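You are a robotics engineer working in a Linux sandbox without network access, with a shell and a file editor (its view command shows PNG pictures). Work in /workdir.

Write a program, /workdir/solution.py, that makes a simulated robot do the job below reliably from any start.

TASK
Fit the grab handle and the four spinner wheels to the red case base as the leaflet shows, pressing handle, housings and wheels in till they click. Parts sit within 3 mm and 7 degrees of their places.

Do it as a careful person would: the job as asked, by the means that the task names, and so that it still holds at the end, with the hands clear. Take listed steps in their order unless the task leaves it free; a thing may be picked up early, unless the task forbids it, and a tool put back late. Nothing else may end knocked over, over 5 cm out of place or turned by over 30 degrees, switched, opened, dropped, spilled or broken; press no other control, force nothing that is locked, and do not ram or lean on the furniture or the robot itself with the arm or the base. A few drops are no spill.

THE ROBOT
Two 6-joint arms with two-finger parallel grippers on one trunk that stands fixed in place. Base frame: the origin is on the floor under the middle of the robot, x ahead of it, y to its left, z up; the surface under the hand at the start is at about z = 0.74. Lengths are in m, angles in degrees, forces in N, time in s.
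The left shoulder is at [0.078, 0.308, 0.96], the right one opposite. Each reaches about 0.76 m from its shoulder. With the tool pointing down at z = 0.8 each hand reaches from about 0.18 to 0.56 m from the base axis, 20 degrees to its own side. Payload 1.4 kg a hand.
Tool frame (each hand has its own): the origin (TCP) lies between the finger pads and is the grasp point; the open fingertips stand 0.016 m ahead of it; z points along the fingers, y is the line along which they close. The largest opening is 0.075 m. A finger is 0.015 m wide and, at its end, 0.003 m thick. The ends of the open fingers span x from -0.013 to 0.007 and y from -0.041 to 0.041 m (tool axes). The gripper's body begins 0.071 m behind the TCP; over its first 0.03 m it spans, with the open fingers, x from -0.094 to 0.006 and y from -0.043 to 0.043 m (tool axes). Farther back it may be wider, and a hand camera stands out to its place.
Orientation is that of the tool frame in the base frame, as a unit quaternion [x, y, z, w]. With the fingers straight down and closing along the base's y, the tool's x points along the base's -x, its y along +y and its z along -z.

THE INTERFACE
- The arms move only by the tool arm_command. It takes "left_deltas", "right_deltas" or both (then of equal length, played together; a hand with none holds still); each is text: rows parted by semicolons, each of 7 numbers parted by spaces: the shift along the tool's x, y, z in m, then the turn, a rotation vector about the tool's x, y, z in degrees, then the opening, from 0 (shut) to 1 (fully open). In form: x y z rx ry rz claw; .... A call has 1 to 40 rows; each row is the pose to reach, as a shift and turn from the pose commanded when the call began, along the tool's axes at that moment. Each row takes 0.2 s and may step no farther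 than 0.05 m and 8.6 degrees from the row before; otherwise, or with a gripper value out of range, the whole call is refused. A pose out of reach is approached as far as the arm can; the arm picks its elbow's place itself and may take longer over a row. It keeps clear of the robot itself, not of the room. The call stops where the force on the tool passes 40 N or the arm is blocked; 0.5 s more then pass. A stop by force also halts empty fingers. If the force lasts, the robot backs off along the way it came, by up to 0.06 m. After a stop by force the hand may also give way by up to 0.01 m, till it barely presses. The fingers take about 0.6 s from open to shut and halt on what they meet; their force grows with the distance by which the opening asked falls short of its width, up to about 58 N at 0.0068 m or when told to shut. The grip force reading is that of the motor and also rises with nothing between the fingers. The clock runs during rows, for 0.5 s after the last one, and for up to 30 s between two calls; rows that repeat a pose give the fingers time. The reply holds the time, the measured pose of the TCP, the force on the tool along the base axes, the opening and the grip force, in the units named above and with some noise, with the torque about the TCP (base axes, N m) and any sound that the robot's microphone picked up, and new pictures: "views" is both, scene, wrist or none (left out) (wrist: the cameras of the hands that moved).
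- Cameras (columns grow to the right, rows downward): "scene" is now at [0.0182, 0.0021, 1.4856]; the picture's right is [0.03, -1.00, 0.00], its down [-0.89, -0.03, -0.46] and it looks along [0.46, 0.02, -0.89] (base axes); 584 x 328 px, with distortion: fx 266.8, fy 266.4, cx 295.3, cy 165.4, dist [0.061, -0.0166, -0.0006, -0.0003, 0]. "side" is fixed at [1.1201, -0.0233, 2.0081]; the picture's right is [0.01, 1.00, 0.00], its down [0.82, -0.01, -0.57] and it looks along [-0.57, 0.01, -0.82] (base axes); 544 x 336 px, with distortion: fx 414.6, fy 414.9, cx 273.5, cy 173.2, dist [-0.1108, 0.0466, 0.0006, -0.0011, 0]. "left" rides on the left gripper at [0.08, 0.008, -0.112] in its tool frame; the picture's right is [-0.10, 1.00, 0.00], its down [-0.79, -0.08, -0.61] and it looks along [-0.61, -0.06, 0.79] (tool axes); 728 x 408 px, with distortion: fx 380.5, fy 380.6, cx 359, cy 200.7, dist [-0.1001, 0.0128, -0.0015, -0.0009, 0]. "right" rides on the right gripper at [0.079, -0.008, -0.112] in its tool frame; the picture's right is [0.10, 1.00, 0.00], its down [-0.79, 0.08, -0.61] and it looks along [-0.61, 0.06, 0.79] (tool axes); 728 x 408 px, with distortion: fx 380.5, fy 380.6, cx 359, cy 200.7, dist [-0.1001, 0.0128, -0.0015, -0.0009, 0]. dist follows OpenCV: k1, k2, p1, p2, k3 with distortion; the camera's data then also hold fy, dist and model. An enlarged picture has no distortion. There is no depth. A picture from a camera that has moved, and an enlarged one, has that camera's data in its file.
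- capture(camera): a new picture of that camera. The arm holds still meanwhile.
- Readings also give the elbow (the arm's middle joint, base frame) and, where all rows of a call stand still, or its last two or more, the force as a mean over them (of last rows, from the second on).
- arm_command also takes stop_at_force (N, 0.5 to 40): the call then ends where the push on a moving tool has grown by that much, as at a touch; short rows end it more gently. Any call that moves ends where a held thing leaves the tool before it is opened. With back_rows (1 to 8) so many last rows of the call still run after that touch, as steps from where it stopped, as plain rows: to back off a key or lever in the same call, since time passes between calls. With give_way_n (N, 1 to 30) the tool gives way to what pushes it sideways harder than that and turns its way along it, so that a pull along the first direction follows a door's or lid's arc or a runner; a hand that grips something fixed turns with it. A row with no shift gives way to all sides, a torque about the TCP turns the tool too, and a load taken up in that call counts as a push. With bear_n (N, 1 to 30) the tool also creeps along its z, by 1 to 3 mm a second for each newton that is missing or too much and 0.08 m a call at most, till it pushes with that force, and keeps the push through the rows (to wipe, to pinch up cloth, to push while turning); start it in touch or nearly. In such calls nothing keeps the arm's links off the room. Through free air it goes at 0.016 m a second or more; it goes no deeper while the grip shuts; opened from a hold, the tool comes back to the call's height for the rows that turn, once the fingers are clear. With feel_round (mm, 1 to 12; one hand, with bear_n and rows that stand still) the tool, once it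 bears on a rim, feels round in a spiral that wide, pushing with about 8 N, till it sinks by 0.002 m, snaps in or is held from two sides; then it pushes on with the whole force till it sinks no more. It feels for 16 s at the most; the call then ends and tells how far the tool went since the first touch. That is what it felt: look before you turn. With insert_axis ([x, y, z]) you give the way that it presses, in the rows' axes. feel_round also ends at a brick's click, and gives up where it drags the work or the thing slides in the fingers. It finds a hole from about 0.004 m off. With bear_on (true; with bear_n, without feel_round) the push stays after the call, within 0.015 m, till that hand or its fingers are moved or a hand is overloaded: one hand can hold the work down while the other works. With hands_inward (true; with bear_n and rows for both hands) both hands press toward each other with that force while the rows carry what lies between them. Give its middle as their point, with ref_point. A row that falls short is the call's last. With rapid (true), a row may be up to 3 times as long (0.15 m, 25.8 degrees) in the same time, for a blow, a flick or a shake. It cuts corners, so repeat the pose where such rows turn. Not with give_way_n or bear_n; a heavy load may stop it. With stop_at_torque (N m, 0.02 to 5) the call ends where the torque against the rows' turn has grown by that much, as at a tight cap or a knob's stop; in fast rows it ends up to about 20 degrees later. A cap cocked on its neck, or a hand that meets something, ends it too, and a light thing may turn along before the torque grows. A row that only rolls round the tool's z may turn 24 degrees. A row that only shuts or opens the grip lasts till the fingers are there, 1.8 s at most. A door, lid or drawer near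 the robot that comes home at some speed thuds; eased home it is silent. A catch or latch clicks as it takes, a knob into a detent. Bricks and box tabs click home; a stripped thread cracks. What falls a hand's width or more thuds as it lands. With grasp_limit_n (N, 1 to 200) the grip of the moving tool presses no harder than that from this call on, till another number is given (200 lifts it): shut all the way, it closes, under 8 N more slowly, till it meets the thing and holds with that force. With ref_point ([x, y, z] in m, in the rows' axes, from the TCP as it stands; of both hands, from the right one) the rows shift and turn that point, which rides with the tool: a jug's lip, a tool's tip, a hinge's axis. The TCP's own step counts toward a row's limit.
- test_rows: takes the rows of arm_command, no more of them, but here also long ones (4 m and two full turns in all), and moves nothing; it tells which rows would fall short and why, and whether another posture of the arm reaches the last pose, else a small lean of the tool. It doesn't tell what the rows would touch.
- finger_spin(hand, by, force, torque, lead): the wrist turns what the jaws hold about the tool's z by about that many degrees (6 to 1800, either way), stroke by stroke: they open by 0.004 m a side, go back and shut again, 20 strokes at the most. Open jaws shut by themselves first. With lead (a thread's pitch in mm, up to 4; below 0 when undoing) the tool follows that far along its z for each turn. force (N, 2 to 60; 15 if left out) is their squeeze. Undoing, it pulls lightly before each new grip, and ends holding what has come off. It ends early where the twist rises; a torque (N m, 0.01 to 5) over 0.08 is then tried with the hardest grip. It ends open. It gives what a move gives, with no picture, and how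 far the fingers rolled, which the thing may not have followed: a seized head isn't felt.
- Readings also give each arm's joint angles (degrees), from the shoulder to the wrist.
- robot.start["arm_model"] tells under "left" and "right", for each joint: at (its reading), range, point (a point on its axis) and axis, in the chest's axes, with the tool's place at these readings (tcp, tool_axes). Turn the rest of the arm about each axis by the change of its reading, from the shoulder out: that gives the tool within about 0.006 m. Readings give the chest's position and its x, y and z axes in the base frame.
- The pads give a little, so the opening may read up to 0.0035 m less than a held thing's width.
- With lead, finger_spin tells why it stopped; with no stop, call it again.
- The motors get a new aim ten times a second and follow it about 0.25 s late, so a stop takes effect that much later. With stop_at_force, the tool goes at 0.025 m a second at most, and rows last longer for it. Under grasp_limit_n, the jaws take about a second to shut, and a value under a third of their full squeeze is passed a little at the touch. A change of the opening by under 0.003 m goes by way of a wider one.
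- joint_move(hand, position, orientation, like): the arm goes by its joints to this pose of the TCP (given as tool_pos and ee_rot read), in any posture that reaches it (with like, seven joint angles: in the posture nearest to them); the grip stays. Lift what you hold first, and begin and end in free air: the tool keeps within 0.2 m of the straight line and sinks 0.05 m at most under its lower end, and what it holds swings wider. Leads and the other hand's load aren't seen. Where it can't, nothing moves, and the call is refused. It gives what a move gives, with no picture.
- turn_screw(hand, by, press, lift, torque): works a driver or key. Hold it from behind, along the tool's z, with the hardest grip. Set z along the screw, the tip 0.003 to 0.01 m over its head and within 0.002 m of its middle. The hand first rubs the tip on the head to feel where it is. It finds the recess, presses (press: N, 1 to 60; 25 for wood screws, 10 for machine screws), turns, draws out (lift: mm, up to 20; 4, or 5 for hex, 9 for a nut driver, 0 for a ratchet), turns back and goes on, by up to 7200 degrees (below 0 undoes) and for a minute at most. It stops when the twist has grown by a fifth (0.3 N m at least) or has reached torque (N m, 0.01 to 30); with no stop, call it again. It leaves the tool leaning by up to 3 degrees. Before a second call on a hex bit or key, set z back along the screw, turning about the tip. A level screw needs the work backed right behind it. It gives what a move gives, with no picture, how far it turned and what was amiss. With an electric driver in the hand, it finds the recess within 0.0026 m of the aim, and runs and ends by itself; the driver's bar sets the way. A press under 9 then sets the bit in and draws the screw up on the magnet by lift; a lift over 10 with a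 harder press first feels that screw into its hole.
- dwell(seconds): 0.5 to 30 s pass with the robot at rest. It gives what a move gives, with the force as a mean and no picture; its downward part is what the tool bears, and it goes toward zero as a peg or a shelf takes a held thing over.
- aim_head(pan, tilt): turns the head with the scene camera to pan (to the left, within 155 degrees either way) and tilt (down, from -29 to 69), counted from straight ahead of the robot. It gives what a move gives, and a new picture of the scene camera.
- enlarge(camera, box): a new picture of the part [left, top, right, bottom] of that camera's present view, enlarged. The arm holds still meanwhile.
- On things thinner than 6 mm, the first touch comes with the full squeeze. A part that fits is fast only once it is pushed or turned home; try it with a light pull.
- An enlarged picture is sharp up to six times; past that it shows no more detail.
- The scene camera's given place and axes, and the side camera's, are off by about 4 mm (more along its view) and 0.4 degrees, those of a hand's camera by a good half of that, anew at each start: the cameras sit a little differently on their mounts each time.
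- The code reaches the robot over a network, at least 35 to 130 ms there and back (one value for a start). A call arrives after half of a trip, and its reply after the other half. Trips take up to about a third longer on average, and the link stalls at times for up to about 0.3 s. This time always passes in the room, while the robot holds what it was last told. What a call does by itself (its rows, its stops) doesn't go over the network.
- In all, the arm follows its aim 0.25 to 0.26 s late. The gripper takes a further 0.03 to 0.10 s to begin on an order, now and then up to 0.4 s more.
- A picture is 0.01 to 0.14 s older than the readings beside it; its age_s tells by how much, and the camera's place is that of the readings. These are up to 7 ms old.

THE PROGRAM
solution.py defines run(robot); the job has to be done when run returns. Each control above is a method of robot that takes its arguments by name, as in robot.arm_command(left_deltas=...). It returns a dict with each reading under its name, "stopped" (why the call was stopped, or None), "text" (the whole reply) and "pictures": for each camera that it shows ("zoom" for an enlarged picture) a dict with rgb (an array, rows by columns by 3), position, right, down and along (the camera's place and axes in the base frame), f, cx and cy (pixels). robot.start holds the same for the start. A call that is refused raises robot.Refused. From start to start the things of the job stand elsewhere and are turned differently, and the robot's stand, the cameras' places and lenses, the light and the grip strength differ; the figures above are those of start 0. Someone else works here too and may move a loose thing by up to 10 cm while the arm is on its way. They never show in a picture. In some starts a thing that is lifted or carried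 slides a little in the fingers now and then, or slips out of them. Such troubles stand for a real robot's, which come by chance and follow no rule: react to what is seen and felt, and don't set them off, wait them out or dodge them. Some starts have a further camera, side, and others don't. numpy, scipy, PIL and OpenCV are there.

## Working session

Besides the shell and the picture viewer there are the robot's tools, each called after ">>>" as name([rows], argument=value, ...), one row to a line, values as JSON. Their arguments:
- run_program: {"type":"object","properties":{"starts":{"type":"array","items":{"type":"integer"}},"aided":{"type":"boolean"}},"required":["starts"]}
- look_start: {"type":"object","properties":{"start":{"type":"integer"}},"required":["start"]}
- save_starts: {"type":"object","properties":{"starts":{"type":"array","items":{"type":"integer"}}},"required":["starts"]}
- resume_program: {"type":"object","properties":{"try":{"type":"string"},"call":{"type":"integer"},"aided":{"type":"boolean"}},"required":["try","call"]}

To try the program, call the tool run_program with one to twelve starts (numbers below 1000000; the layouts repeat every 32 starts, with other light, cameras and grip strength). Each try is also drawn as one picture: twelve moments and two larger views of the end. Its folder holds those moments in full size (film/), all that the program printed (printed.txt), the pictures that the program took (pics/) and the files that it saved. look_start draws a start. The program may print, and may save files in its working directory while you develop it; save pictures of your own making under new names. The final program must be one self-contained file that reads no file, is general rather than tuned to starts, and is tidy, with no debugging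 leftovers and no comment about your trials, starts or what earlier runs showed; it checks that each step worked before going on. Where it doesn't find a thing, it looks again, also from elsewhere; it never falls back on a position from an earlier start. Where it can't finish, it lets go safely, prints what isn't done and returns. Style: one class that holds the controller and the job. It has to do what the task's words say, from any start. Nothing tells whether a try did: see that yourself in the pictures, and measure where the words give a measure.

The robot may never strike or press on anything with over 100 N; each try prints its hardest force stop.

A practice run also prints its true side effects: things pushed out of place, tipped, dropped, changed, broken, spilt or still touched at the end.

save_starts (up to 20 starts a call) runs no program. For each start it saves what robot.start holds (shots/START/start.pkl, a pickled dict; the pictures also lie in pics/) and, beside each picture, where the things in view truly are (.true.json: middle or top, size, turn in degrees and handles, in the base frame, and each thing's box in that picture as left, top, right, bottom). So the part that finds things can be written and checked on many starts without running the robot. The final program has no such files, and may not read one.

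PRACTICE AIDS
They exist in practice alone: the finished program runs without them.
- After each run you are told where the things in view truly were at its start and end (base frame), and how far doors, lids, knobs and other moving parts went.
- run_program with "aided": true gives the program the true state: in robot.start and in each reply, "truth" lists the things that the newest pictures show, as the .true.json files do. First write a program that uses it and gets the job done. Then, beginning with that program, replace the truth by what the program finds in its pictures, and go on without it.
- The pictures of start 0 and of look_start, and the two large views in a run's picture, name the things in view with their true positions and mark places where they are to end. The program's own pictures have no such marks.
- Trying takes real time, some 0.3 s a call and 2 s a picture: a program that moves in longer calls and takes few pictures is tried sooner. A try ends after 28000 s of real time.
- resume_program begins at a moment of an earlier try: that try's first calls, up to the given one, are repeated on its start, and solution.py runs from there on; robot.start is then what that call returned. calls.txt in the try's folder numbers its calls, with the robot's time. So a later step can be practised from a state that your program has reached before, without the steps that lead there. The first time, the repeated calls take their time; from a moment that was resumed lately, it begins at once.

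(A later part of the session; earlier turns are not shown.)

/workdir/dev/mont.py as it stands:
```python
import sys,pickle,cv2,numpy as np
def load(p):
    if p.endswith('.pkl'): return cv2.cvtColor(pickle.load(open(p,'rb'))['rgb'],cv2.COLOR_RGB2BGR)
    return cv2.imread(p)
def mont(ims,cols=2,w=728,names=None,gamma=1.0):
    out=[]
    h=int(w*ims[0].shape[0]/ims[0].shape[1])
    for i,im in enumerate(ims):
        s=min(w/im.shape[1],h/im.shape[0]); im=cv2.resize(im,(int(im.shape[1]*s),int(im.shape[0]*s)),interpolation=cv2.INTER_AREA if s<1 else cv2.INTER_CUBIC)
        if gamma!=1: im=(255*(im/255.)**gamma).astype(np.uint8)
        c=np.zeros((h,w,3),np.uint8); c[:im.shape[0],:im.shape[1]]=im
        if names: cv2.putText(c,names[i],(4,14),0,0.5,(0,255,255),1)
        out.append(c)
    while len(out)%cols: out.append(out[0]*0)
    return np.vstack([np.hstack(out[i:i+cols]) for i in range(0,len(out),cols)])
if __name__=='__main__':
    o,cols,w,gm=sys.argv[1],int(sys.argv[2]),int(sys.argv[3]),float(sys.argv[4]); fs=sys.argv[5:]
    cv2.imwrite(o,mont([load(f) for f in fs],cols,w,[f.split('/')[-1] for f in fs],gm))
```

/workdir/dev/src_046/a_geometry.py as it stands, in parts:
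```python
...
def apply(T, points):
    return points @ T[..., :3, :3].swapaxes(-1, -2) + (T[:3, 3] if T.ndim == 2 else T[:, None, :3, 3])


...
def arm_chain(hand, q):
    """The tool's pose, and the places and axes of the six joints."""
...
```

>>> run_program(starts=[116,50,107,98,100,103,104,106])

```text
start 116: the program ran to its end; ended at 1050 s after 756 calls; force stops 0; side effects: none; picture: runs/046_start116/film.png
truly, at the start (base frame, m): red case base middle [0.359, 0.021, 0.767], turned -88.0 degrees; wheel fork middle [0.427, 0.213, 0.754], turned -123.0 degrees; wheel fork middle [0.571, 0.357, 0.754], turned 44.0 degrees; wheel fork middle [0.531, 0.109, 0.754], turned -122.0 degrees; wheel fork middle [0.225, 0.056, 0.754], turned -140.0 degrees; swivel housing middle [0.41, 0.456, 0.754], turned 117.0 degrees; twin wheel middle [0.637, -0.204, 0.765], turned -129.0 degrees; swivel housing middle [0.247, 0.265, 0.754], turned -178.0 degrees; twin wheel middle [0.539, -0.389, 0.765], turned -60.0 degrees; swivel housing middle [0.331, 0.282, 0.754], turned -60.0 degrees; twin wheel middle [0.421, -0.411, 0.765], turned 162.0 degrees; swivel housing middle [0.303, 0.455, 0.754], turned 49.0 degrees; twin wheel middle [0.209, -0.089, 0.765], turned 67.0 degrees; grab handle middle [0.274, -0.343, 0.758], turned -3.0 degrees; fork stand middle [0.46, 0.306, 0.752], turned -83.0 degrees; wheel stand middle [0.425, -0.25, 0.745], turned -90.0 degrees
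truly, at the end (base frame, m): red case base middle [0.359, 0.021, 0.766], turned -88.0 degrees; wheel fork middle [0.424, -0.089, 0.823], turned -88.0 degrees; wheel fork middle [0.417, 0.135, 0.823], turned -88.0 degrees; wheel fork middle [0.31, -0.093, 0.823], turned -88.0 degrees; wheel fork middle [0.303, 0.131, 0.823], turned -88.0 degrees; swivel housing middle [0.306, -0.093, 0.798], turned 2.0 degrees; twin wheel middle [0.319, -0.092, 0.844], turned -88.0 degrees; swivel housing middle [0.42, -0.089, 0.798], turned -178.0 degrees; twin wheel middle [0.425, 0.135, 0.844], turned -88.0 degrees; swivel housing middle [0.412, 0.135, 0.798], turned -88.0 degrees; twin wheel middle [0.432, -0.089, 0.844], turned 92.0 degrees; swivel housing middle [0.299, 0.131, 0.798], turned 92.0 degrees; twin wheel middle [0.312, 0.131, 0.844], turned 92.0 degrees; grab handle middle [0.359, 0.021, 0.803], turned 92.0 degrees
Setback: can't get at the wheel fork
All parts are fitted.

start 50: the program ran to its end; ended at 1006 s after 746 calls; force stops 0; side effects: none; picture: runs/046_start50/film.png
truly, at the start (base frame, m): red case base middle [0.497, 0.111, 0.767], turned -176.0 degrees; wheel fork middle [0.58, 0.504, 0.754], turned -162.0 degrees; wheel fork middle [0.579, 0.294, 0.754], turned -65.0 degrees; wheel fork middle [0.35, 0.324, 0.753], turned 158.0 degrees; wheel fork middle [0.329, 0.264, 0.754], turned 176.0 degrees; swivel housing middle [0.462, 0.285, 0.754], turned 89.0 degrees; twin wheel middle [0.73, -0.128, 0.765], turned -36.0 degrees; swivel housing middle [0.365, 0.374, 0.754], turned -100.0 degrees; twin wheel middle [0.641, -0.325, 0.765], turned 71.0 degrees; swivel housing middle [0.472, 0.406, 0.754], turned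 -64.0 degrees; twin wheel middle [0.454, -0.194, 0.765], turned 110.0 degrees; swivel housing middle [0.504, 0.535, 0.754], turned -180.0 degrees; twin wheel middle [0.734, -0.252, 0.765], turned -123.0 degrees; grab handle middle [0.378, -0.079, 0.758], turned 125.0 degrees; wheel stand middle [0.575, -0.15, 0.745], turned -90.0 degrees; fork stand middle [0.6, 0.405, 0.752], turned -90.0 degrees
truly, at the end (base frame, m): red case base middle [0.49, 0.108, 0.766], turned -178.0 degrees; wheel fork middle [0.376, 0.157, 0.823], turned -178.0 degrees; wheel fork middle [0.381, 0.043, 0.823], turned -178.0 degrees; wheel fork middle [0.605, 0.05, 0.823], turned -177.0 degrees; wheel fork middle [0.601, 0.164, 0.823], turned -179.0 degrees; swivel housing middle [0.38, 0.047, 0.798], turned 92.0 degrees; twin wheel middle [0.601, 0.155, 0.844], turned 2.0 degrees; swivel housing middle [0.601, 0.169, 0.798], turned -178.0 degrees; twin wheel middle [0.605, 0.041, 0.844], turned 3.0 degrees; swivel housing middle [0.377, 0.161, 0.798], turned 2.0 degrees; twin wheel middle [0.381, 0.034, 0.844], turned -178.0 degrees; swivel housing middle [0.604, 0.055, 0.798], turned 92.0 degrees; twin wheel middle [0.377, 0.148, 0.844], turned -178.0 degrees; grab handle middle [0.49, 0.108, 0.803], turned -178.0 degrees
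All parts are fitted.

start 107: the program ran to its end; ended at 1413 s after 957 calls; force stops 0; side effects: none; picture: runs/046_start107/film.png
truly, at the start (base frame, m): red case base middle [0.355, 0.13, 0.767], turned -90.0 degrees; wheel fork middle [0.53, 0.283, 0.754], turned -68.0 degrees; wheel fork middle [0.518, 0.164, 0.754], turned -160.0 degrees; wheel fork middle [0.344, 0.533, 0.753], turned 113.0 degrees; wheel fork middle [0.22, 0.232, 0.754], turned -146.0 degrees; swivel housing middle [0.206, 0.082, 0.754], turned 137.0 degrees; twin wheel middle [0.22, -0.107, 0.765], turned 161.0 degrees; swivel housing middle [0.231, 0.463, 0.754], turned 12.0 degrees; twin wheel middle [0.638, -0.077, 0.765], turned -163.0 degrees; swivel housing middle [0.326, 0.394, 0.754], turned -90.0 degrees; twin wheel middle [0.381, -0.154, 0.771], turned -90.0 degrees; swivel housing middle [0.208, 0.347, 0.754], turned -167.0 degrees; twin wheel middle [0.496, -0.039, 0.765], turned -44.0 degrees; grab handle middle [0.289, -0.105, 0.758], turned -92.0 degrees; wheel stand middle [0.425, -0.15, 0.745], turned -90.0 degrees; fork stand middle [0.45, 0.405, 0.752], turned -90.0 degrees
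truly, at the end (base frame, m): red case base middle [0.357, 0.132, 0.766], turned -91.0 degrees; wheel fork middle [0.42, 0.244, 0.823], turned -90.0 degrees; wheel fork middle [0.417, 0.02, 0.823], turned -90.0 degrees; wheel fork middle [0.305, 0.245, 0.823], turned -91.0 degrees; wheel fork middle [0.303, 0.021, 0.823], turned -91.0 degrees; swivel housing middle [0.298, 0.021, 0.798], turned 89.0 degrees; twin wheel middle [0.426, 0.02, 0.844], turned 89.0 degrees; swivel housing middle [0.412, 0.02, 0.798], turned -91.0 degrees; twin wheel middle [0.314, 0.245, 0.844], turned -90.0 degrees; swivel housing middle [0.415, 0.244, 0.798], turned -91.0 degrees; twin wheel middle [0.428, 0.244, 0.844], turned -90.0 degrees; swivel housing middle [0.301, 0.245, 0.798], turned -90.0 degrees; twin wheel middle [0.311, 0.021, 0.844], turned -91.0 degrees; grab handle middle [0.357, 0.132, 0.803], turned -91.0 degrees
Setback: the right arm stopped: out of reach
Setback: the right arm stopped: out of reach
Setback: the right arm stopped: out of reach
Setback: the right arm stopped: out of reach
Setback: can't get at the wheel fork
Setback: can't get at the twin wheel
Setback: the right arm stopped: stopped in row 3 (right hand): the arm was blocked; the commanded pose is now the measured one
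Setback: the right arm stopped: stopped in row 1 (right hand): the arm was blocked; the commanded pose is now the measured one
Setback: the right arm stopped: stopped in row 1 (right hand): the arm was blocked; the commanded pose is now the measured one
All parts are fitted.

start 98: the program ran to its end; ended at 802 s after 600 calls; force stops 0; side effects: none; picture: runs/046_start98/film.png
truly, at the start (base frame, m): red case base middle [0.437, -0.068, 0.767], turned -92.0 degrees; wheel fork middle [0.504, 0.281, 0.754], turned 56.0 degrees; wheel fork middle [0.639, 0.206, 0.754], turned -178.0 degrees; wheel fork middle [0.558, 0.363, 0.754], turned -39.0 degrees; wheel fork middle [0.37, 0.17, 0.754], turned -34.0 degrees; swivel housing middle [0.384, 0.241, 0.754], turned 148.0 degrees; twin wheel middle [0.593, -0.413, 0.765], turned -19.0 degrees; swivel housing middle [0.269, 0.19, 0.754], turned -61.0 degrees; twin wheel middle [0.273, -0.486, 0.765], turned 130.0 degrees; swivel housing middle [0.447, 0.378, 0.754], turned -43.0 degrees; twin wheel middle [0.26, -0.308, 0.765], turned 90.0 degrees; swivel housing middle [0.282, 0.03, 0.754], turned 3.0 degrees; twin wheel middle [0.384, -0.266, 0.768], turned 140.0 degrees; grab handle middle [0.437, -0.521, 0.758], turned 52.0 degrees; fork stand middle [0.5, 0.205, 0.752], turned -90.0 degrees; wheel stand middle [0.475, -0.35, 0.745], turned -90.0 degrees
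truly, at the end (base frame, m): red case base middle [0.437, -0.067, 0.766], turned -92.0 degrees; wheel fork middle [0.381, -0.177, 0.823], turned -92.0 degrees; wheel fork middle [0.388, 0.046, 0.823], turned -93.0 degrees; wheel fork middle [0.495, -0.181, 0.823], turned -92.0 degrees; wheel fork middle [0.502, 0.043, 0.823], turned -92.0 degrees; swivel housing middle [0.383, 0.047, 0.798], turned -2.0 degrees; twin wheel middle [0.397, 0.046, 0.844], turned 88.0 degrees; swivel housing middle [0.497, 0.043, 0.798], turned -2.0 degrees; twin wheel middle [0.503, -0.181, 0.844], turned -92.0 degrees; swivel housing middle [0.376, -0.177, 0.798], turned 178.0 degrees; twin wheel middle [0.51, 0.043, 0.844], turned 89.0 degrees; swivel housing middle [0.49, -0.18, 0.798], turned -2.0 degrees; twin wheel middle [0.389, -0.177, 0.844], turned 89.0 degrees; grab handle middle [0.437, -0.067, 0.803], turned -92.0 degrees
Setback: the right arm stopped: stopped in row 7 (right hand): the held thing left the tool; the commanded pose is now the measured one
All parts are fitted.

start 100: the program ran to its end; ended at 908 s after 714 calls; force stops 0; side effects: none; picture: runs/046_start100/film.png
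truly, at the start (base frame, m): red case base middle [0.46, 0.012, 0.767], turned -88.0 degrees; wheel fork middle [0.602, 0.376, 0.756], turned 146.0 degrees; wheel fork middle [0.489, 0.267, 0.754], turned 32.0 degrees; wheel fork middle [0.477, 0.496, 0.754], turned 66.0 degrees; wheel fork middle [0.631, 0.125, 0.754], turned -107.0 degrees; swivel housing middle [0.427, 0.315, 0.754], turned 179.0 degrees; twin wheel middle [0.439, -0.345, 0.765], turned 46.0 degrees; swivel housing middle [0.313, 0.428, 0.754], turned -174.0 degrees; twin wheel middle [0.518, -0.44, 0.765], turned 62.0 degrees; swivel housing middle [0.341, 0.255, 0.754], turned 123.0 degrees; twin wheel middle [0.374, -0.232, 0.765], turned 153.0 degrees; swivel housing middle [0.435, 0.418, 0.754], turned -122.0 degrees; twin wheel middle [0.605, -0.037, 0.765], turned -105.0 degrees; grab handle middle [0.306, -0.122, 0.758], turned -81.0 degrees; wheel stand middle [0.525, -0.25, 0.745], turned -90.0 degrees
truly, at the end (base frame, m): red case base middle [0.457, 0.013, 0.766], turned -87.0 degrees; wheel fork middle [0.523, -0.096, 0.823], turned -87.0 degrees; wheel fork middle [0.513, 0.127, 0.823], turned -88.0 degrees; wheel fork middle [0.409, -0.102, 0.823], turned -88.0 degrees; wheel fork middle [0.399, 0.122, 0.823], turned -87.0 degrees; swivel housing middle [0.395, 0.122, 0.798], turned -88.0 degrees; twin wheel middle [0.522, 0.127, 0.844], turned 92.0 degrees; swivel housing middle [0.405, -0.102, 0.798], turned 2.0 degrees; twin wheel middle [0.418, -0.102, 0.844], turned 92.0 degrees; swivel housing middle [0.509, 0.127, 0.798], turned -177.0 degrees; twin wheel middle [0.532, -0.096, 0.844], turned 93.0 degrees; swivel housing middle [0.519, -0.097, 0.798], turned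 -87.0 degrees; twin wheel middle [0.408, 0.123, 0.844], turned -87.0 degrees; grab handle middle [0.457, 0.013, 0.803], turned -88.0 degrees
Setback: can't get at the wheel fork
All parts are fitted.

start 103: the program ran to its end; ended at 1111 s after 851 calls; force stops 0; side effects: none; picture: runs/046_start103/film.png
truly, at the start (base frame, m): red case base middle [0.405, 0.03, 0.767], turned -90.0 degrees; wheel fork middle [0.549, 0.125, 0.754], turned 93.0 degrees; wheel fork middle [0.577, 0.217, 0.753], turned -134.0 degrees; wheel fork middle [0.228, 0.134, 0.754], turned 92.0 degrees; wheel fork middle [0.497, 0.336, 0.759], turned -122.0 degrees; swivel housing middle [0.284, 0.262, 0.754], turned -49.0 degrees; twin wheel middle [0.338, -0.266, 0.765], turned 53.0 degrees; swivel housing middle [0.26, 0.35, 0.754], turned -95.0 degrees; twin wheel middle [0.565, -0.013, 0.765], turned 154.0 degrees; swivel housing middle [0.366, 0.415, 0.754], turned -113.0 degrees; twin wheel middle [0.455, -0.407, 0.765], turned -22.0 degrees; swivel housing middle [0.379, 0.3, 0.754], turned -151.0 degrees; twin wheel middle [0.29, -0.255, 0.765], turned 150.0 degrees; grab handle middle [0.675, -0.265, 0.758], turned 76.0 degrees; wheel stand middle [0.482, -0.241, 0.745], turned -92.0 degrees; fork stand middle [0.504, 0.318, 0.752], turned -91.0 degrees
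truly, at the end (base frame, m): red case base middle [0.402, 0.031, 0.766], turned -90.0 degrees; wheel fork middle [0.465, -0.08, 0.823], turned -90.0 degrees; wheel fork middle [0.351, -0.081, 0.823], turned -90.0 degrees; wheel fork middle [0.463, 0.144, 0.823], turned -89.0 degrees; wheel fork middle [0.349, 0.143, 0.823], turned -90.0 degrees; swivel housing middle [0.459, 0.144, 0.798], turned -89.0 degrees; twin wheel middle [0.473, -0.08, 0.844], turned 90.0 degrees; swivel housing middle [0.46, -0.08, 0.798], turned 90.0 degrees; twin wheel middle [0.472, 0.144, 0.844], turned 91.0 degrees; swivel housing middle [0.346, -0.081, 0.798], turned -179.0 degrees; twin wheel middle [0.357, 0.143, 0.844], turned 90.0 degrees; swivel housing middle [0.345, 0.143, 0.798], turned -90.0 degrees; twin wheel middle [0.359, -0.082, 0.844], turned -90.0 degrees; grab handle middle [0.402, 0.031, 0.803], turned 90.0 degrees
Setback: the left arm stopped: stopped in row 7 (left hand): the held thing left the tool; the commanded pose is now the measured one
Setback: the left arm stopped: stopped in row 11 (left hand): the held thing left the tool; the commanded pose is now the measured one
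Setback: the left arm stopped: out of reach
All parts are fitted.

start 104: the program ran to its end; ended at 918 s after 696 calls; force stops 2, the hardest at 40 N; side effects: none; picture: runs/046_start104/film.png
truly, at the start (base frame, m): red case base middle [0.405, 0.022, 0.767], turned -89.0 degrees; wheel fork middle [0.365, 0.214, 0.754], turned 173.0 degrees; wheel fork middle [0.544, 0.107, 0.753], turned -146.0 degrees; wheel fork middle [0.529, 0.429, 0.754], turned 58.0 degrees; wheel fork middle [0.338, 0.51, 0.754], turned -35.0 degrees; swivel housing middle [0.253, 0.335, 0.754], turned 106.0 degrees; twin wheel middle [0.635, -0.167, 0.765], turned 85.0 degrees; swivel housing middle [0.384, 0.414, 0.754], turned 174.0 degrees; twin wheel middle [0.312, -0.383, 0.765], turned 42.0 degrees; swivel housing middle [0.298, 0.229, 0.754], turned -85.0 degrees; twin wheel middle [0.319, -0.178, 0.765], turned -59.0 degrees; swivel housing middle [0.368, 0.318, 0.754], turned 74.0 degrees; twin wheel middle [0.321, -0.296, 0.765], turned 10.0 degrees; grab handle middle [0.419, -0.41, 0.758], turned -165.0 degrees; wheel stand middle [0.475, -0.25, 0.745], turned -90.0 degrees; fork stand middle [0.5, 0.305, 0.752], turned -90.0 degrees
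truly, at the end (base frame, m): red case base middle [0.404, 0.022, 0.766], turned -89.0 degrees; wheel fork middle [0.35, 0.132, 0.823], turned -89.0 degrees; wheel fork middle [0.353, -0.091, 0.823], turned -89.0 degrees; wheel fork middle [0.464, 0.134, 0.823], turned -90.0 degrees; wheel fork middle [0.467, -0.089, 0.823], turned -89.0 degrees; swivel housing middle [0.459, 0.135, 0.798], turned 91.0 degrees; twin wheel middle [0.473, 0.135, 0.844], turned 91.0 degrees; swivel housing middle [0.349, -0.091, 0.798], turned 1.0 degrees; twin wheel middle [0.358, 0.133, 0.844], turned 91.0 degrees; swivel housing middle [0.463, -0.089, 0.798], turned 1.0 degrees; twin wheel middle [0.476, -0.089, 0.844], turned -89.0 degrees; swivel housing middle [0.345, 0.133, 0.798], turned -89.0 degrees; twin wheel middle [0.362, -0.091, 0.844], turned -89.0 degrees; grab handle middle [0.404, 0.022, 0.803], turned -89.0 degrees
Setback: the left arm stopped: stopped in row 4 (left hand): the force on the tool passed its limit at 40 N (the readings are from after the stop); the commanded pose is now the measured one
Setback: the left arm stopped: stopped in row 4 (left hand): the force on the tool passed its limit at 40 N (the readings are from after the stop); the commanded pose is now the measured one
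All parts are fitted.

start 106: the program ran to its end; ended at 871 s after 717 calls; force stops 0; side effects: none; picture: runs/046_start106/film.png
truly, at the start (base frame, m): red case base middle [0.538, 0.09, 0.767], turned -92.0 degrees; wheel fork middle [0.386, 0.342, 0.754], turned 84.0 degrees; wheel fork middle [0.437, 0.354, 0.753], turned 155.0 degrees; wheel fork middle [0.365, 0.268, 0.754], turned 50.0 degrees; wheel fork middle [0.537, 0.42, 0.756], turned 8.0 degrees; swivel housing middle [0.379, 0.095, 0.754], turned 172.0 degrees; twin wheel middle [0.614, -0.31, 0.765], turned -171.0 degrees; swivel housing middle [0.416, 0.509, 0.754], turned 137.0 degrees; twin wheel middle [0.593, -0.364, 0.765], turned 116.0 degrees; swivel housing middle [0.657, 0.499, 0.754], turned 107.0 degrees; twin wheel middle [0.425, -0.176, 0.765], turned 8.0 degrees; swivel housing middle [0.53, 0.54, 0.754], turned 86.0 degrees; twin wheel middle [0.391, -0.074, 0.765], turned -158.0 degrees; grab handle middle [0.432, -0.28, 0.758], turned -104.0 degrees; fork stand middle [0.548, 0.345, 0.752], turned -96.0 degrees; wheel stand middle [0.576, -0.203, 0.745], turned -87.0 degrees
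truly, at the end (base frame, m): red case base middle [0.535, 0.09, 0.766], turned -92.0 degrees; wheel fork middle [0.486, 0.203, 0.823], turned -94.0 degrees; wheel fork middle [0.592, -0.025, 0.823], turned -92.0 degrees; wheel fork middle [0.478, -0.021, 0.823], turned -92.0 degrees; wheel fork middle [0.601, 0.199, 0.823], turned -92.0 degrees; swivel housing middle [0.596, 0.199, 0.798], turned 178.0 degrees; twin wheel middle [0.495, 0.202, 0.844], turned -93.0 degrees; swivel housing middle [0.482, 0.204, 0.798], turned -92.0 degrees; twin wheel middle [0.601, -0.025, 0.844], turned 88.0 degrees; swivel housing middle [0.588, -0.024, 0.798], turned 88.0 degrees; twin wheel middle [0.487, -0.021, 0.844], turned 88.0 degrees; swivel housing middle [0.474, -0.02, 0.798], turned 88.0 degrees; twin wheel middle [0.609, 0.199, 0.844], turned -92.0 degrees; grab handle middle [0.535, 0.09, 0.803], turned -92.0 degrees
Setback: the wheel fork didn't go in
All parts are fitted.
```

```bash
cd /workdir/runs; grep -n -B14 -A3 "SETBACK" 046_start104/log.txt | cut -c1-200; echo; grep -h "LIFT" 046_*/log.txt | awk '$3>0.79{print $5}' | sort -n | tail -8 | tr '\n' ' '; grep -c STUCK 046_*/log.txt; grep -h "opening 0.0" 046_start116/log.txt | tail -14
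```

```text
480-   held 0.52 n284 [ 0.8  1.   3.4 -1.   0.3  0. ]
481-STATION (0.365 0.397 0.755) table relay onward 19.9 tilt 21 call 420
482- look w108 call 422 left [ 21  32 104  45 -22  52]
483-   held 0.53 n292 [ 0.1  0.   0.3 -0.1  1.2  0.3]
484-   trim 0.5 in 0
485-   opening 26.0 -> 25.8 call 426 0.0
486-SURVEY s109 call 435 clock 581 real 984 cpu 123 (+1.8) missing [] ba0.48 le0.77 st0.65 st0.61 wh0.44 wh0.42 wh0.39 wh0.40 fo0.34
487-PLAN skew 0 wheel fork left (0.362 0.389 0.755) up 100 risk 12.8 tilt 58 cpu 5.6
488- look w110 call 437 left [-16  20 147 -18  50  23]
489-   part 0.54 n175 [ 0.1  9.5  1.6  1.2 -4.2 -3.7]
490-   grip w10.0 open 24.0 tilt 62 [  6.  -10.4 -12. ]
491- look w111 call 439 left [-15  36 148 -42  53  24]
492-   part 0.57 n274 [ 0.2 -0.9  0.4 -0.2 -0.2  1.3]
493-   STOPPED stopped in row 4 (left hand): the force on the tool passed its limit at 40 N (the readings are from after the stop); the commanded pose is now the measured one call 440
494:SETBACK call 440 RuntimeError: the left arm stopped: stopped in row 4 (left hand): the force on the tool passed its limit at 40 N (the readings are from after the stop); the commanded pose is now 
495-   opening 36.1 -> 35.3 call 442 0.0
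496-SURVEY s112 call 452 clock 607 real 1016 cpu 132 (+2.3) missing [] ba0.48 le0.78 st0.65 st0.61 wh0.45 wh0.43 wh0.38 wh0.40 fo0.34
497-PLAN skew 0 wheel fork left (0.362 0.388 0.755) up 101 risk 16.8 tilt 58 cpu 7.1
498- look w113 call 454 left [-17  20 148 -20  51  23]
499-   part 0.53 n169 [-0.5  9.6  0.6  1.  -4.  -3.7]
500-   grip w10.0 open 24.0 tilt 62 [  6.  -10.4 -12. ]
501-   STOPPED stopped in row 4 (left hand): the force on the tool passed its limit at 40 N (the readings are from after the stop); the commanded pose is now the measured one call 455
502:SETBACK call 455 RuntimeError: the left arm stopped: stopped in row 4 (left hand): the force on the tool passed its limit at 40 N (the readings are from after the stop); the commanded pose is now 
503-   opening 33.2 -> 33.0 call 457 0.1
504-SURVEY s114 call 467 clock 634 real 1053 cpu 141 (+2.2) missing [] ba0.48 le0.77 st0.65 st0.60 wh0.45 wh0.43 wh0.39 wh0.39 fo0.34
505-PLAN skew 0 wheel fork left (0.363 0.388 0.755) up 101 risk 20.9 tilt 59 cpu 9.3

3.0 3.5 3.8 4.0 4.1 5.1 5.8 13.5 046_start100/log.txt:0
046_start103/log.txt:0
046_start104/log.txt:0
046_start106/log.txt:0
046_start107/log.txt:0
046_start116/log.txt:0
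046_start50/log.txt:0
046_start98/log.txt:0
   opening 0.0 -> 12.2 call 358 46.8
   opening 0.0 -> 12.7 call 381 15.6
   opening 0.0 -> 12.4 call 382 47.1
   opening 0.0 -> 12.8 call 416 15.1
   opening 0.0 -> 12.2 call 417 47.4
   opening 0.0 -> 8.7 call 483 31.9
   opening 0.0 -> 13.0 call 509 16.2
   opening 0.0 -> 12.3 call 510 46.9
   opening 0.0 -> 12.5 call 546 13.6
   opening 0.0 -> 12.0 call 547 48.2
   opening 0.0 -> 37.7 call 576 52.1
   opening 0.0 -> 37.9 call 607 51.7
   opening 0.0 -> 37.7 call 673 52.4
   opening 0.0 -> 49.1 call 719 51.8
```

```bash
cd /workdir/runs; grep -E "SETBACK|PLAN|TEXT|STOPPED|STATION" 046_start107/log.txt | cut -c1-210 | grep -B4 "SETBACK"; echo; grep -E "SETBACK|PLAN|TEXT|STOPPED|STATION" 046_start103/log.txt | cut -c1-210 | grep -B4 "out of reach $"
```

```text
PLAN skew 0 swivel housing left (0.208 0.350 0.749) up 0 risk 3.4 tilt 30 cpu 0.3
STATION (0.296 0.244 0.793) seat final onward 0.0 tilt 30 call 202
PLAN skew 0 swivel housing right (0.205 -0.019 0.749) up 0 risk 6.7 tilt 30 cpu 2.3
   TEXT call 239 right hand out of reach, approached as far as the arm can: row 4 (row 4: the arm would meet the robot's body; short by 0.01 m and 1.0 degrees)
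SETBACK call 239 RuntimeError: the right arm stopped: out of reach 
PLAN skew 0 swivel housing right (0.205 -0.020 0.749) up 0 risk 10.4 tilt 30 cpu 2.4
   TEXT call 256 right hand out of reach, approached as far as the arm can: row 3 (row 3: the arm would meet the robot's body; short by 0.006 m and 0.0 degrees)
SETBACK call 256 RuntimeError: the right arm stopped: out of reach 
PLAN skew 0 swivel housing right (0.205 -0.019 0.749) up 0 risk 14.4 tilt 30 cpu 4.0
   TEXT call 273 right hand out of reach, approached as far as the arm can: row 3 (row 3: the arm would meet the robot's body; short by 0.009 m and 0.0 degrees)
SETBACK call 273 RuntimeError: the right arm stopped: out of reach 
PLAN skew 0 swivel housing right (0.205 -0.019 0.749) up 1 risk 18.4 tilt 30 cpu 55.5
   TEXT call 290 right hand out of reach, approached as far as the arm can: row 3 (row 3: the arm would meet the robot's body; short by 0.004 m and 0.0 degrees)
SETBACK call 290 RuntimeError: the right arm stopped: out of reach 
--
STATION (0.306 0.352 0.754) table relay onward 4.3 tilt 7 call 428
PLAN skew 0 wheel fork left (0.304 0.352 0.753) up 67 risk 1.3 tilt 22 cpu 4.0
STATION (0.412 0.019 0.812) seat final onward 0.0 tilt 45 call 455
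PLAN skew 0 wheel fork left (0.212 0.244 0.754) up 69 risk 14.1 tilt 9 cpu 14.1
SETBACK call 487 RuntimeError: can't get at the wheel fork 
--
STATION (0.295 0.023 0.812) seat relay onward 3.0 tilt 45 call 625
PLAN skew 0 wheel fork left (0.296 0.022 0.812) up 0 risk 0.0 tilt 0 cpu 0.4
STATION (0.296 0.022 0.812) seat final onward 0.0 tilt 0 call 660
PLAN skew 0 twin wheel right (0.636 -0.076 0.765) up 24 risk 4.0 tilt 31 cpu 0.4
SETBACK call 690 RuntimeError: can't get at the twin wheel 
--
STATION (0.430 0.247 0.844) seat final onward 0.0 tilt 14 call 803
PLAN skew 0 twin wheel right (0.636 -0.076 0.765) up 25 risk 7.2 tilt 48 cpu 0.2
STATION (0.314 0.249 0.844) seat final onward 0.0 tilt 45 call 845
   STOPPED stopped in row 3 (right hand): the arm was blocked; the commanded pose is now the measured one call 848
SETBACK call 848 RuntimeError: the right arm stopped: stopped in row 3 (right hand): the arm was blocked; the commanded pose is now the measured one 
   STOPPED stopped in row 1 (right hand): the arm was blocked; the commanded pose is now the measured one call 849
   STOPPED stopped in row 4 (right hand): the arm was blocked; the commanded pose is now the measured one call 850
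STATION (0.313 0.249 0.844) seat final onward 0.0 tilt 46 call 858
   STOPPED stopped in row 1 (right hand): the arm was blocked; the commanded pose is now the measured one call 865
SETBACK call 865 RuntimeError: the right arm stopped: stopped in row 1 (right hand): the arm was blocked; the commanded pose is now the measured one 
   STOPPED stopped in row 1 (right hand): the arm was blocked; the commanded pose is now the measured one call 866
   STOPPED stopped in row 4 (right hand): the arm was blocked; the commanded pose is now the measured one call 867
STATION (0.313 0.249 0.844) seat final onward 0.0 tilt 47 call 875
   STOPPED stopped in row 1 (right hand): the arm was blocked; the commanded pose is now the measured one call 883
SETBACK call 883 RuntimeError: the right arm stopped: stopped in row 1 (right hand): the arm was blocked; the commanded pose is now the measured one 

STATION (0.268 0.445 0.755) table relay onward 19.1 tilt 14 call 565
PLAN skew 0 wheel fork left (0.266 0.438 0.755) up 104 risk 14.4 tilt 29 cpu 6.0
STATION (0.352 -0.078 0.812) seat relay onward 3.0 tilt 77 call 588
   TEXT call 603 left hand out of reach, approached as far as the arm can: row 4 (row 4: the arm would meet the robot's body; short by 0.008 m and 0.0 degrees)
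SETBACK call 603 RuntimeError: the left arm stopped: out of reach 
```

```bash
cd /workdir/runs; awk '$1>=436 && $1<=456' 046_start104/trace.txt; echo; sed -n '/call 845/,/call 900/p' 046_start107/log.txt | cut -c1-160 | head -70; awk '$1>=845 && $1<=851' 046_start107/trace.txt; cd 046_start104; python3 ../../dev/mont.py /tmp/m.png 2 640 1 w110.jpg w111.jpg s112.jpg ../046_start107/$(grep -A1 "call 845" ../046_start107/log.txt | grep -o "w[0-9][0-9][0-9]" | head -1).jpg
```

```text
436 l -16.55 20.06 147.29 -18.5 50.73 23.04 -16.94 20.85 147.7 -19.12 50.96 23.4 -16.39 20.29 147.13 -18.29 50.12 23.0 -16.22 20.23 147.11 -18.23 50.07 22.98
438 l -15.58 35.81 148.77 -40.94 53.17 23.43 -15.03 36.55 148.1 -41.63 53.54 23.21 -15.19 36.1 148.47 -41.81 53.39 23.6 -15.33 36.04 148.49 -41.85 53.35 23.62
443 l -17.99 23.95 150.14 -27.21 53.35 19.53 -17.47 23.2 150.58 -26.69 53.72 19.87 -17.69 23.78 150.64 -27.78 53.13 20.01 -17.84 23.84 150.64 -27.84 53.08 20.02
445 l 57.38 -34.25 110.04 58.06 0.74 -2.47 57.9 -34.97 109.37 58.74 0.23 -2.69 57.51 -34.7 110.01 58.11 0.5 -2.4 57.34 -34.64 110.03 58.06 0.56 -2.38
453 l -16.52 19.84 148.03 -19.91 50.52 23.37 -16.99 20.53 148.37 -20.39 50.94 23.74 -16.82 20.17 148.09 -20.4 50.57 23.39 -16.69 20.11 148.07 -20.41 50.52 23.37

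 look w185 call 845 right [20 51 78 -5  8 15]
   held 0.55 n568 [-0.8  1.1 -0.3  0.   0.1 -0.3]
STATION (0.314 0.249 0.844) seat final onward 0.0 tilt 45 call 845
 look w186 call 847 right [ 67  49  53  26  14 -15]
   held 0.55 n569 [-0.   0.   0.  -0.6 -0.   0.1]
   base 0.52 n180 tool corr [-2.1  5.1 -5.1 -1.6 -0.4  0.1]
   STOPPED stopped in row 3 (right hand): the arm was blocked; the commanded pose is now the measured one call 848
SETBACK call 848 RuntimeError: the right arm stopped: stopped in row 3 (right hand): the arm was blocked; the commanded pose is now the measured one 
   STOPPED stopped in row 1 (right hand): the arm was blocked; the commanded pose is now the measured one call 849
   off [   1.1   -3.6   41.7    1.1   68.5 -165.9]
   STOPPED stopped in row 4 (right hand): the arm was blocked; the commanded pose is now the measured one call 850
SURVEY s187 call 857 clock 1278 real 2071 cpu 496 (+2.2) missing [] ba0.52 le0.75 st0.70 st0.65
 look w188 call 858 right [-11   8 115  47  -2  -9]
   held 0.56 n568 [ 0.  -0.  -0.  -0.4  0.1 -0.1]
STATION (0.313 0.249 0.844) seat final onward 0.0 tilt 46 call 858
 look w189 call 860 right [ 71  43  64  17   1 -22]
   held 0.56 n569 [-0.   0.   0.  -0.3 -0.1  0.1]
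   base 0.55 n92 tool corr [ 0.   0.7 -2.2 -0.1 -0.  -0. ]
 look w190 call 862 right [ 70  45  68  10   2 -22]
   held 0.55 n569 [ 0.   0.   0.   0.2 -0.  -0. ]
   base 0.53 n398 tool corr [-1.2  1.7  2.2 -0.7  0.1 -0.6]
   off [ 0.8 -3.3 30.2 -0.2 -0.5  0.3]
   STOPPED stopped in row 1 (right hand): the arm was blocked; the commanded pose is now the measured one call 865
SETBACK call 865 RuntimeError: the right arm stopped: stopped in row 1 (right hand): the arm was blocked; the commanded pose is now the measured one 
   STOPPED stopped in row 1 (right hand): the arm was blocked; the commanded pose is now the measured one call 866
   off [  1.4   0.1  28.4  -0.9 -90.1 155.3]
   STOPPED stopped in row 4 (right hand): the arm was blocked; the commanded pose is now the measured one call 867
SURVEY s191 call 874 clock 1307 real 2116 cpu 506 (+1.9) missing [] ba0.52 le0.75 st0.70 st0.65
 look w192 call 875 right [-10   8 115  46  -2  -9]
   held 0.56 n569 [ 0.  -0.  -0.  -0.   0.  -0.1]
STATION (0.313 0.249 0.844) seat final onward 0.0 tilt 47 call 875
 look w193 call 877 right [63 59 36 38 26 -8]
   held 0.54 n569 [-0.   0.   0.  -0.5 -0.1  0.2]
   base 0.04 n231 tool corr [ 0.  0.  0.  0. -0.  0.]
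   base 0.22 n168 tool corr [ 0.  0.  0.  0. -0.  0.]
   base 0.49 n114 try4 tool corr [-10.1   4.7  -8.6  -2.6  -0.9  -3.7]
 look w194 call 879 right [63 57 48 27 24 -5]
   held 0.54 n569 [-0.  -0.   0.  -0.3 -0.   0. ]
   base 0.08 n343 tool corr [ 0.  0. -0. -0. -0.  0.]
   base 0.49 n462 tool corr [10.3 -3.6  7.6  2.9  0.9  3.6]
   off [-4.1 -0.  35.3  1.   1.2  0.4]
   STOPPED stopped in row 1 (right hand): the arm was blocked; the commanded pose is now the measured one call 883
SETBACK call 883 RuntimeError: the right arm stopped: stopped in row 1 (right hand): the arm was blocked; the commanded pose is now the measured one 
   off [ -0.2   1.2  29.3  -0.8 -47.9 173.1]
   STOPPED stopped in row 4 (right hand): the arm was blocked; the commanded pose is now the measured one call 885
SURVEY s195 call 892 clock 1336 real 2158 cpu 516 (+2.1) missing [] ba0.51 le0.75 st0.69 st0.66
 look w196 call 893 right [-11   8 115  47  -2 -10]
   held 0.56 n569 [ 0.  -0.  -0.  -0.2  0.1 -0.1]
STATION (0.266 -0.094 0.765) table relay onward 4.3 tilt 47 call 893
 look w197 call 895 right [ 35   1 159 -29  27  -5]
   held 0.53 n569 [-0.   0.   0.  -0.7 -0.2  0.1]
   trim 0.7 in 1
   opening 66.0 -> 65.7 call 900 0.0
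846 r 66.47 47.61 53.88 25.44 14.88 -15.38 66.79 48.5 53.1 25.66 15.01 -15.59 66.94 49.47 53.28 25.79 14.21 -15.1 67.03 49.5 53.27 25.78 14.2 -15.14
851 r -10.88 8.06 115.22 46.67 -2.05 -9.04 -10.95 7.16 115.71 46.8 -2.51 -8.8 -10.84 7.92 115.0 46.88 -1.82 -9.41 -10.78 7.94 115.0 46.88 -1.8 -9.37
```

View /tmp/m.png

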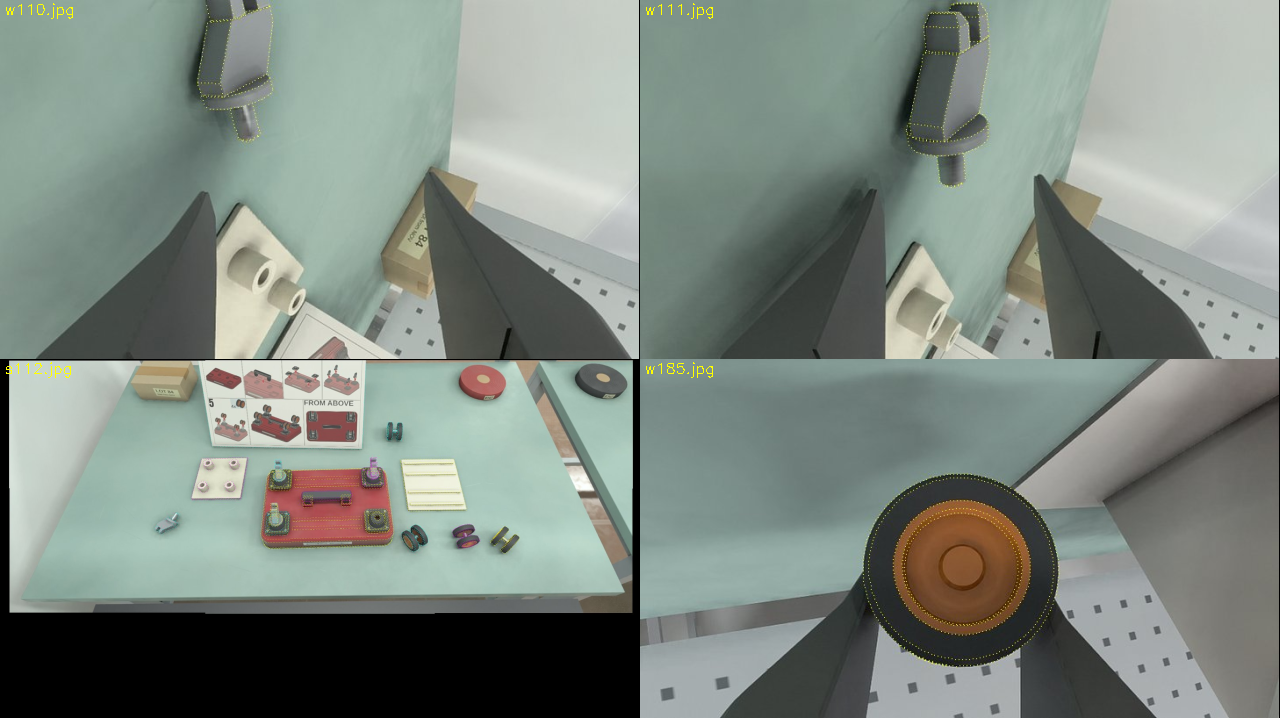

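```bash
cd /workdir/runs; cat > /tmp/k.py <<'E'
import numpy as np
for f in 'a_geometry b_shapes c_things d_edges e_finding f_planning'.split(): exec(open('/workdir/src/%s.py'%f).read())
np.set_printoptions(precision=3,suppress=True,linewidth=170)
for h,q in (('left',[-15.2,36.1,148.5,-41.8,53.4,23.6]),('left',[-16.8,20.2,148.1,-20.4,50.6,23.4]),('right',[66.9,49.5,53.3,25.8,14.2,-15.1]),('right',[70,45,68,10,2,-22]),('right',[63,57,48,27,24,-5])):
    T,P,A=arm_chain(h,np.radians(q)); print(h,q,'\n tcp',T[:3,3],'z',T[:3,2],'x',T[:3,0],'\n elbow',P[2],'j4',P[3],'j5',P[4],'j5 axis',A[4],'motor end',P[4]+0.105*A[4],'cam',apply(T,np.array([.09,0,-.12])))
E
python3 /tmp/k.py; grep -B6 "STOPPED.*\(blocked\|40 N\)" 0[234]*/log.txt | grep -v 046_start107 | grep -E "look|STOPPED" | cut -c1-130 | tail -40; ls 046_start107/film; cd 046_start107; python3 ../../dev/mont.py /tmp/m.png 2 640 1 w186.jpg w190.jpg w194.jpg s191.jpg
```

```text
left [-15.2, 36.1, 148.5, -41.8, 53.4, 23.6] 
 tcp [0.368 0.366 0.773] z [ 0.558  0.68  -0.475] x [-0.829  0.473 -0.298] 
 elbow [0.229 0.254 1.173] j4 [0.268 0.243 0.924] j5 [0.311 0.232 0.865] j5 axis [ 0.769 -0.209  0.605] motor end [0.392 0.21  0.929] cam [0.226 0.327 0.803]
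left [-16.8, 20.2, 148.1, -20.4, 50.6, 23.4] 
 tcp [0.362 0.355 0.818] z [ 0.546  0.642 -0.538] x [-0.828  0.513 -0.228] 
 elbow [0.166 0.268 1.208] j4 [0.27  0.237 0.98 ] j5 [0.308 0.225 0.917] j5 axis [ 0.811 -0.245  0.531] motor end [0.393 0.199 0.973] cam [0.222 0.324 0.862]
right [66.9, 49.5, 53.3, 25.8, 14.2, -15.1] 
 tcp [0.281 0.293 0.954] z [ 0.072  0.793 -0.605] x [ 0.016 -0.607 -0.794] 
 elbow [ 0.147 -0.097  1.131] j4 [0.246 0.135 1.136] j5 [0.268 0.188 1.09 ] j5 axis [0.245 0.574 0.782] motor end [0.294 0.248 1.172] cam [0.274 0.144 0.955]
right [70, 45, 68, 10, 2, -22] 
 tcp [0.287 0.293 0.941] z [ 0.254  0.8   -0.544] x [ 0.183 -0.592 -0.785] 
 elbow [ 0.131 -0.106  1.147] j4 [0.216 0.128 1.106] j5 [0.237 0.186 1.066] j5 axis [0.186 0.512 0.839] motor end [0.257 0.24  1.154] cam [0.273 0.144 0.936]
right [63, 57, 48, 27, 24, -5] 
 tcp [0.29  0.293 0.914] z [-0.054  0.79  -0.611] x [-0.22  -0.607 -0.764] 
 elbow [ 0.17  -0.085  1.104] j4 [0.284 0.14  1.098] j5 [0.309 0.189 1.049] j5 axis [0.304 0.596 0.743] motor end [0.341 0.251 1.127] cam [0.277 0.144 0.918]
023_start6/log.txt:   STOPPED stopped in row 7 (right hand): the arm was blocked (hand on something outside); the commanded pose i
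027_start43/log.txt- look w159 call 691 right [21 51 77 -5  5 14]
027_start43/log.txt:   STOPPED stopped in row 20 (right hand): the arm was blocked; the commanded pose is now the measured one cal
027_start43/log.txt:   STOPPED stopped in row 1 (right hand): the arm was blocked; the commanded pose is now the measured one call
027_start43/log.txt- look w177 call 763 right [ 69  36  89  -6   4 -24]
027_start43/log.txt:   STOPPED stopped in row 1 (right hand): the arm was blocked; the commanded pose is now the measured one call
027_start43/log.txt:   STOPPED stopped in row 1 (right hand): the arm was blocked; the commanded pose is now the measured one call
027_start47/log.txt- look w118 call 471 right [  59    9  118   54    0 -101]
027_start47/log.txt:   STOPPED stopped in row 1 (right hand): the force on the tool passed its limit at 40 N (the readings are fro
035_start31/log.txt:   STOPPED stopped in row 6 (left hand): the arm was blocked; the commanded pose is now the measured one call 
035_start63/log.txt:   STOPPED stopped in row 6 (left hand): the arm was blocked; the commanded pose is now the measured one call 
046_start104/log.txt- look w110 call 437 left [-16  20 147 -18  50  23]
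046_start104/log.txt- look w111 call 439 left [-15  36 148 -42  53  24]
046_start104/log.txt:   STOPPED stopped in row 4 (left hand): the force on the tool passed its limit at 40 N (the readings are fro
046_start104/log.txt- look w113 call 454 left [-17  20 148 -20  51  23]
046_start104/log.txt:   STOPPED stopped in row 4 (left hand): the force on the tool passed its limit at 40 N (the readings are fro
00_0s.png
01_40s.png
02_110s.png
03_165s.png
04_223s.png
05_318s.png
06_398s.png
07_603s.png
08_766s.png
09_957s.png
10_1320s.png
11_1413s.png
```

View /tmp/m.png

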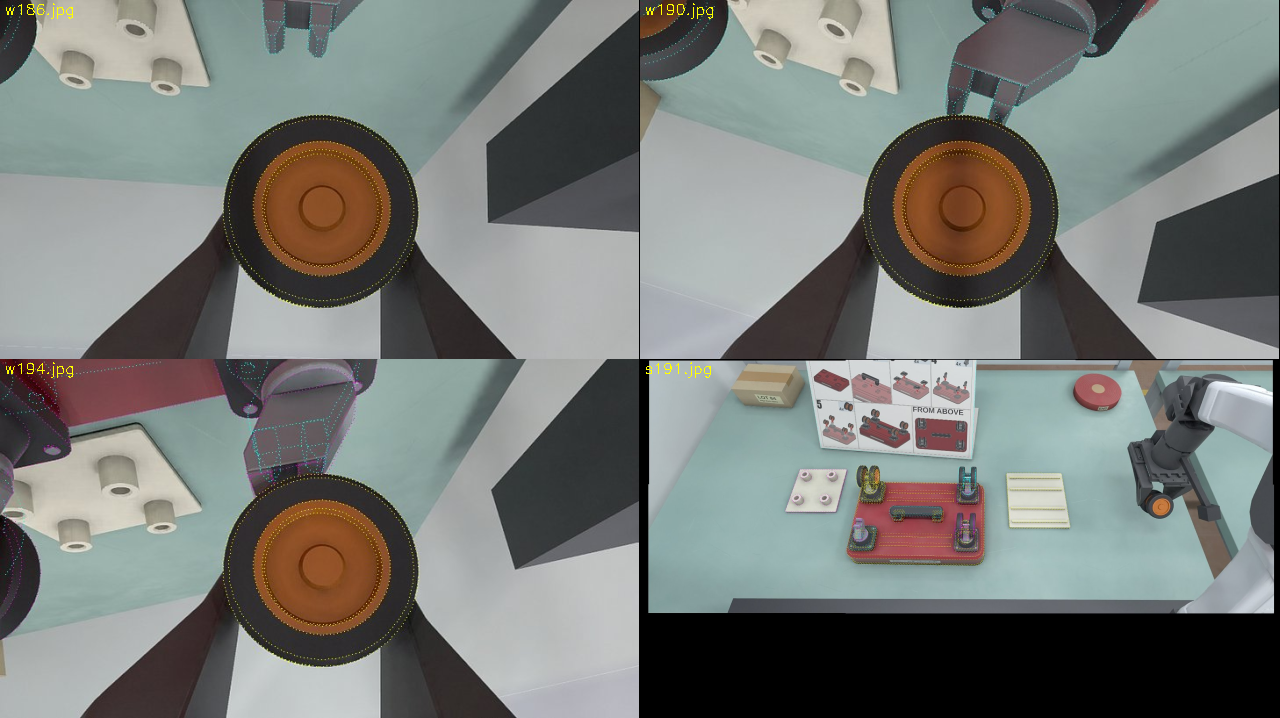

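```bash
cd /workdir/runs; for d in 036_start52 046_start116 046_start104; do echo $d; grep -A1 "grip w13.0 open 27\|grip w10.0" $d/log.txt | grep -v "^--" | paste - - | cut -c1-120 | tail -4; done; a=$(grep -A1 "grip w13.0 open 27" 036_start52/log.txt | grep -o "w[0-9][0-9][0-9]" | tail -2); b=$(grep -A1 "grip w13.0 open 27" 046_start116/log.txt | grep -o "w[0-9][0-9][0-9]"); set -- $a; A1=$1; A2=$2; set -- $b; B1=$1; B2=$(echo $b | awk '{print $NF}'); python3 ../dev/mont.py /tmp/m.png 2 560 1 036_start52/$A1.jpg 036_start52/$A2.jpg 046_start116/$B1.jpg 046_start116/$B2.jpg; sed -n 436,441p 046_start104/calls.txt
```

```text
036_start52
   grip w13.0 open 27.0 tilt 9 [-0.  -1.7 24. ]	 look w124 call 529 right [ 29  26 124  40   5  21]
   grip w13.0 open 27.0 tilt 10 [ 0.  -1.7 24. ]	 look w127 call 546 right [ 29  27 122  41   6  21]
   grip w13.0 open 27.0 tilt 25 [ 0.   2.1 23.9]	 look w135 call 592 right [ 24  23 141  30 -21 -65]
   grip w13.0 open 27.0 tilt 1 [ 0.  7. 26.]	 look w144 call 624 left [-24  10 122  48   0 -85]
046_start116
   grip w13.0 open 27.0 tilt 0 [-0.  7. 26.]	 look w104 call 413 right [ 30  17 112  53   1  87]
   grip w10.0 open 24.0 tilt 27 [ -0.1 -12.3 -11.9]	 look w118 call 479 right [ 13  21 146  20  27 105]
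   grip w13.0 open 27.0 tilt 24 [-0.   2.1 23.9]	 look w123 call 505 left [-66  53  72  32 -10  21]
   grip w13.0 open 27.0 tilt 2 [ 0.  7. 26.]	 look w132 call 544 left [-46  14 117  50   1  73]
046_start104
   grip w10.0 open 24.0 tilt 62 [  6.  -10.4 -12. ]	 look w111 call 439 left [-15  36 148 -42  53  24]
   grip w10.0 open 24.0 tilt 62 [  6.  -10.4 -12. ]	   STOPPED stopped in row 4 (left hand): the force on the tool passe
   grip w10.0 open 24.0 tilt 62 [  6.  -10.4 -12. ]	 look w116 call 471 left [-15  36 148 -41  53  23]
   grip w13.0 open 27.0 tilt 39 [ 0.   2.  27.7]	 look w121 call 496 left [ 46  46 109  56 -25 -33]
436 592.9 s arm_command
437 593.0 s enlarge
438 594.7 s arm_command
439 594.9 s enlarge
440 596.4 s arm_command
441 597.8 s arm_command
```

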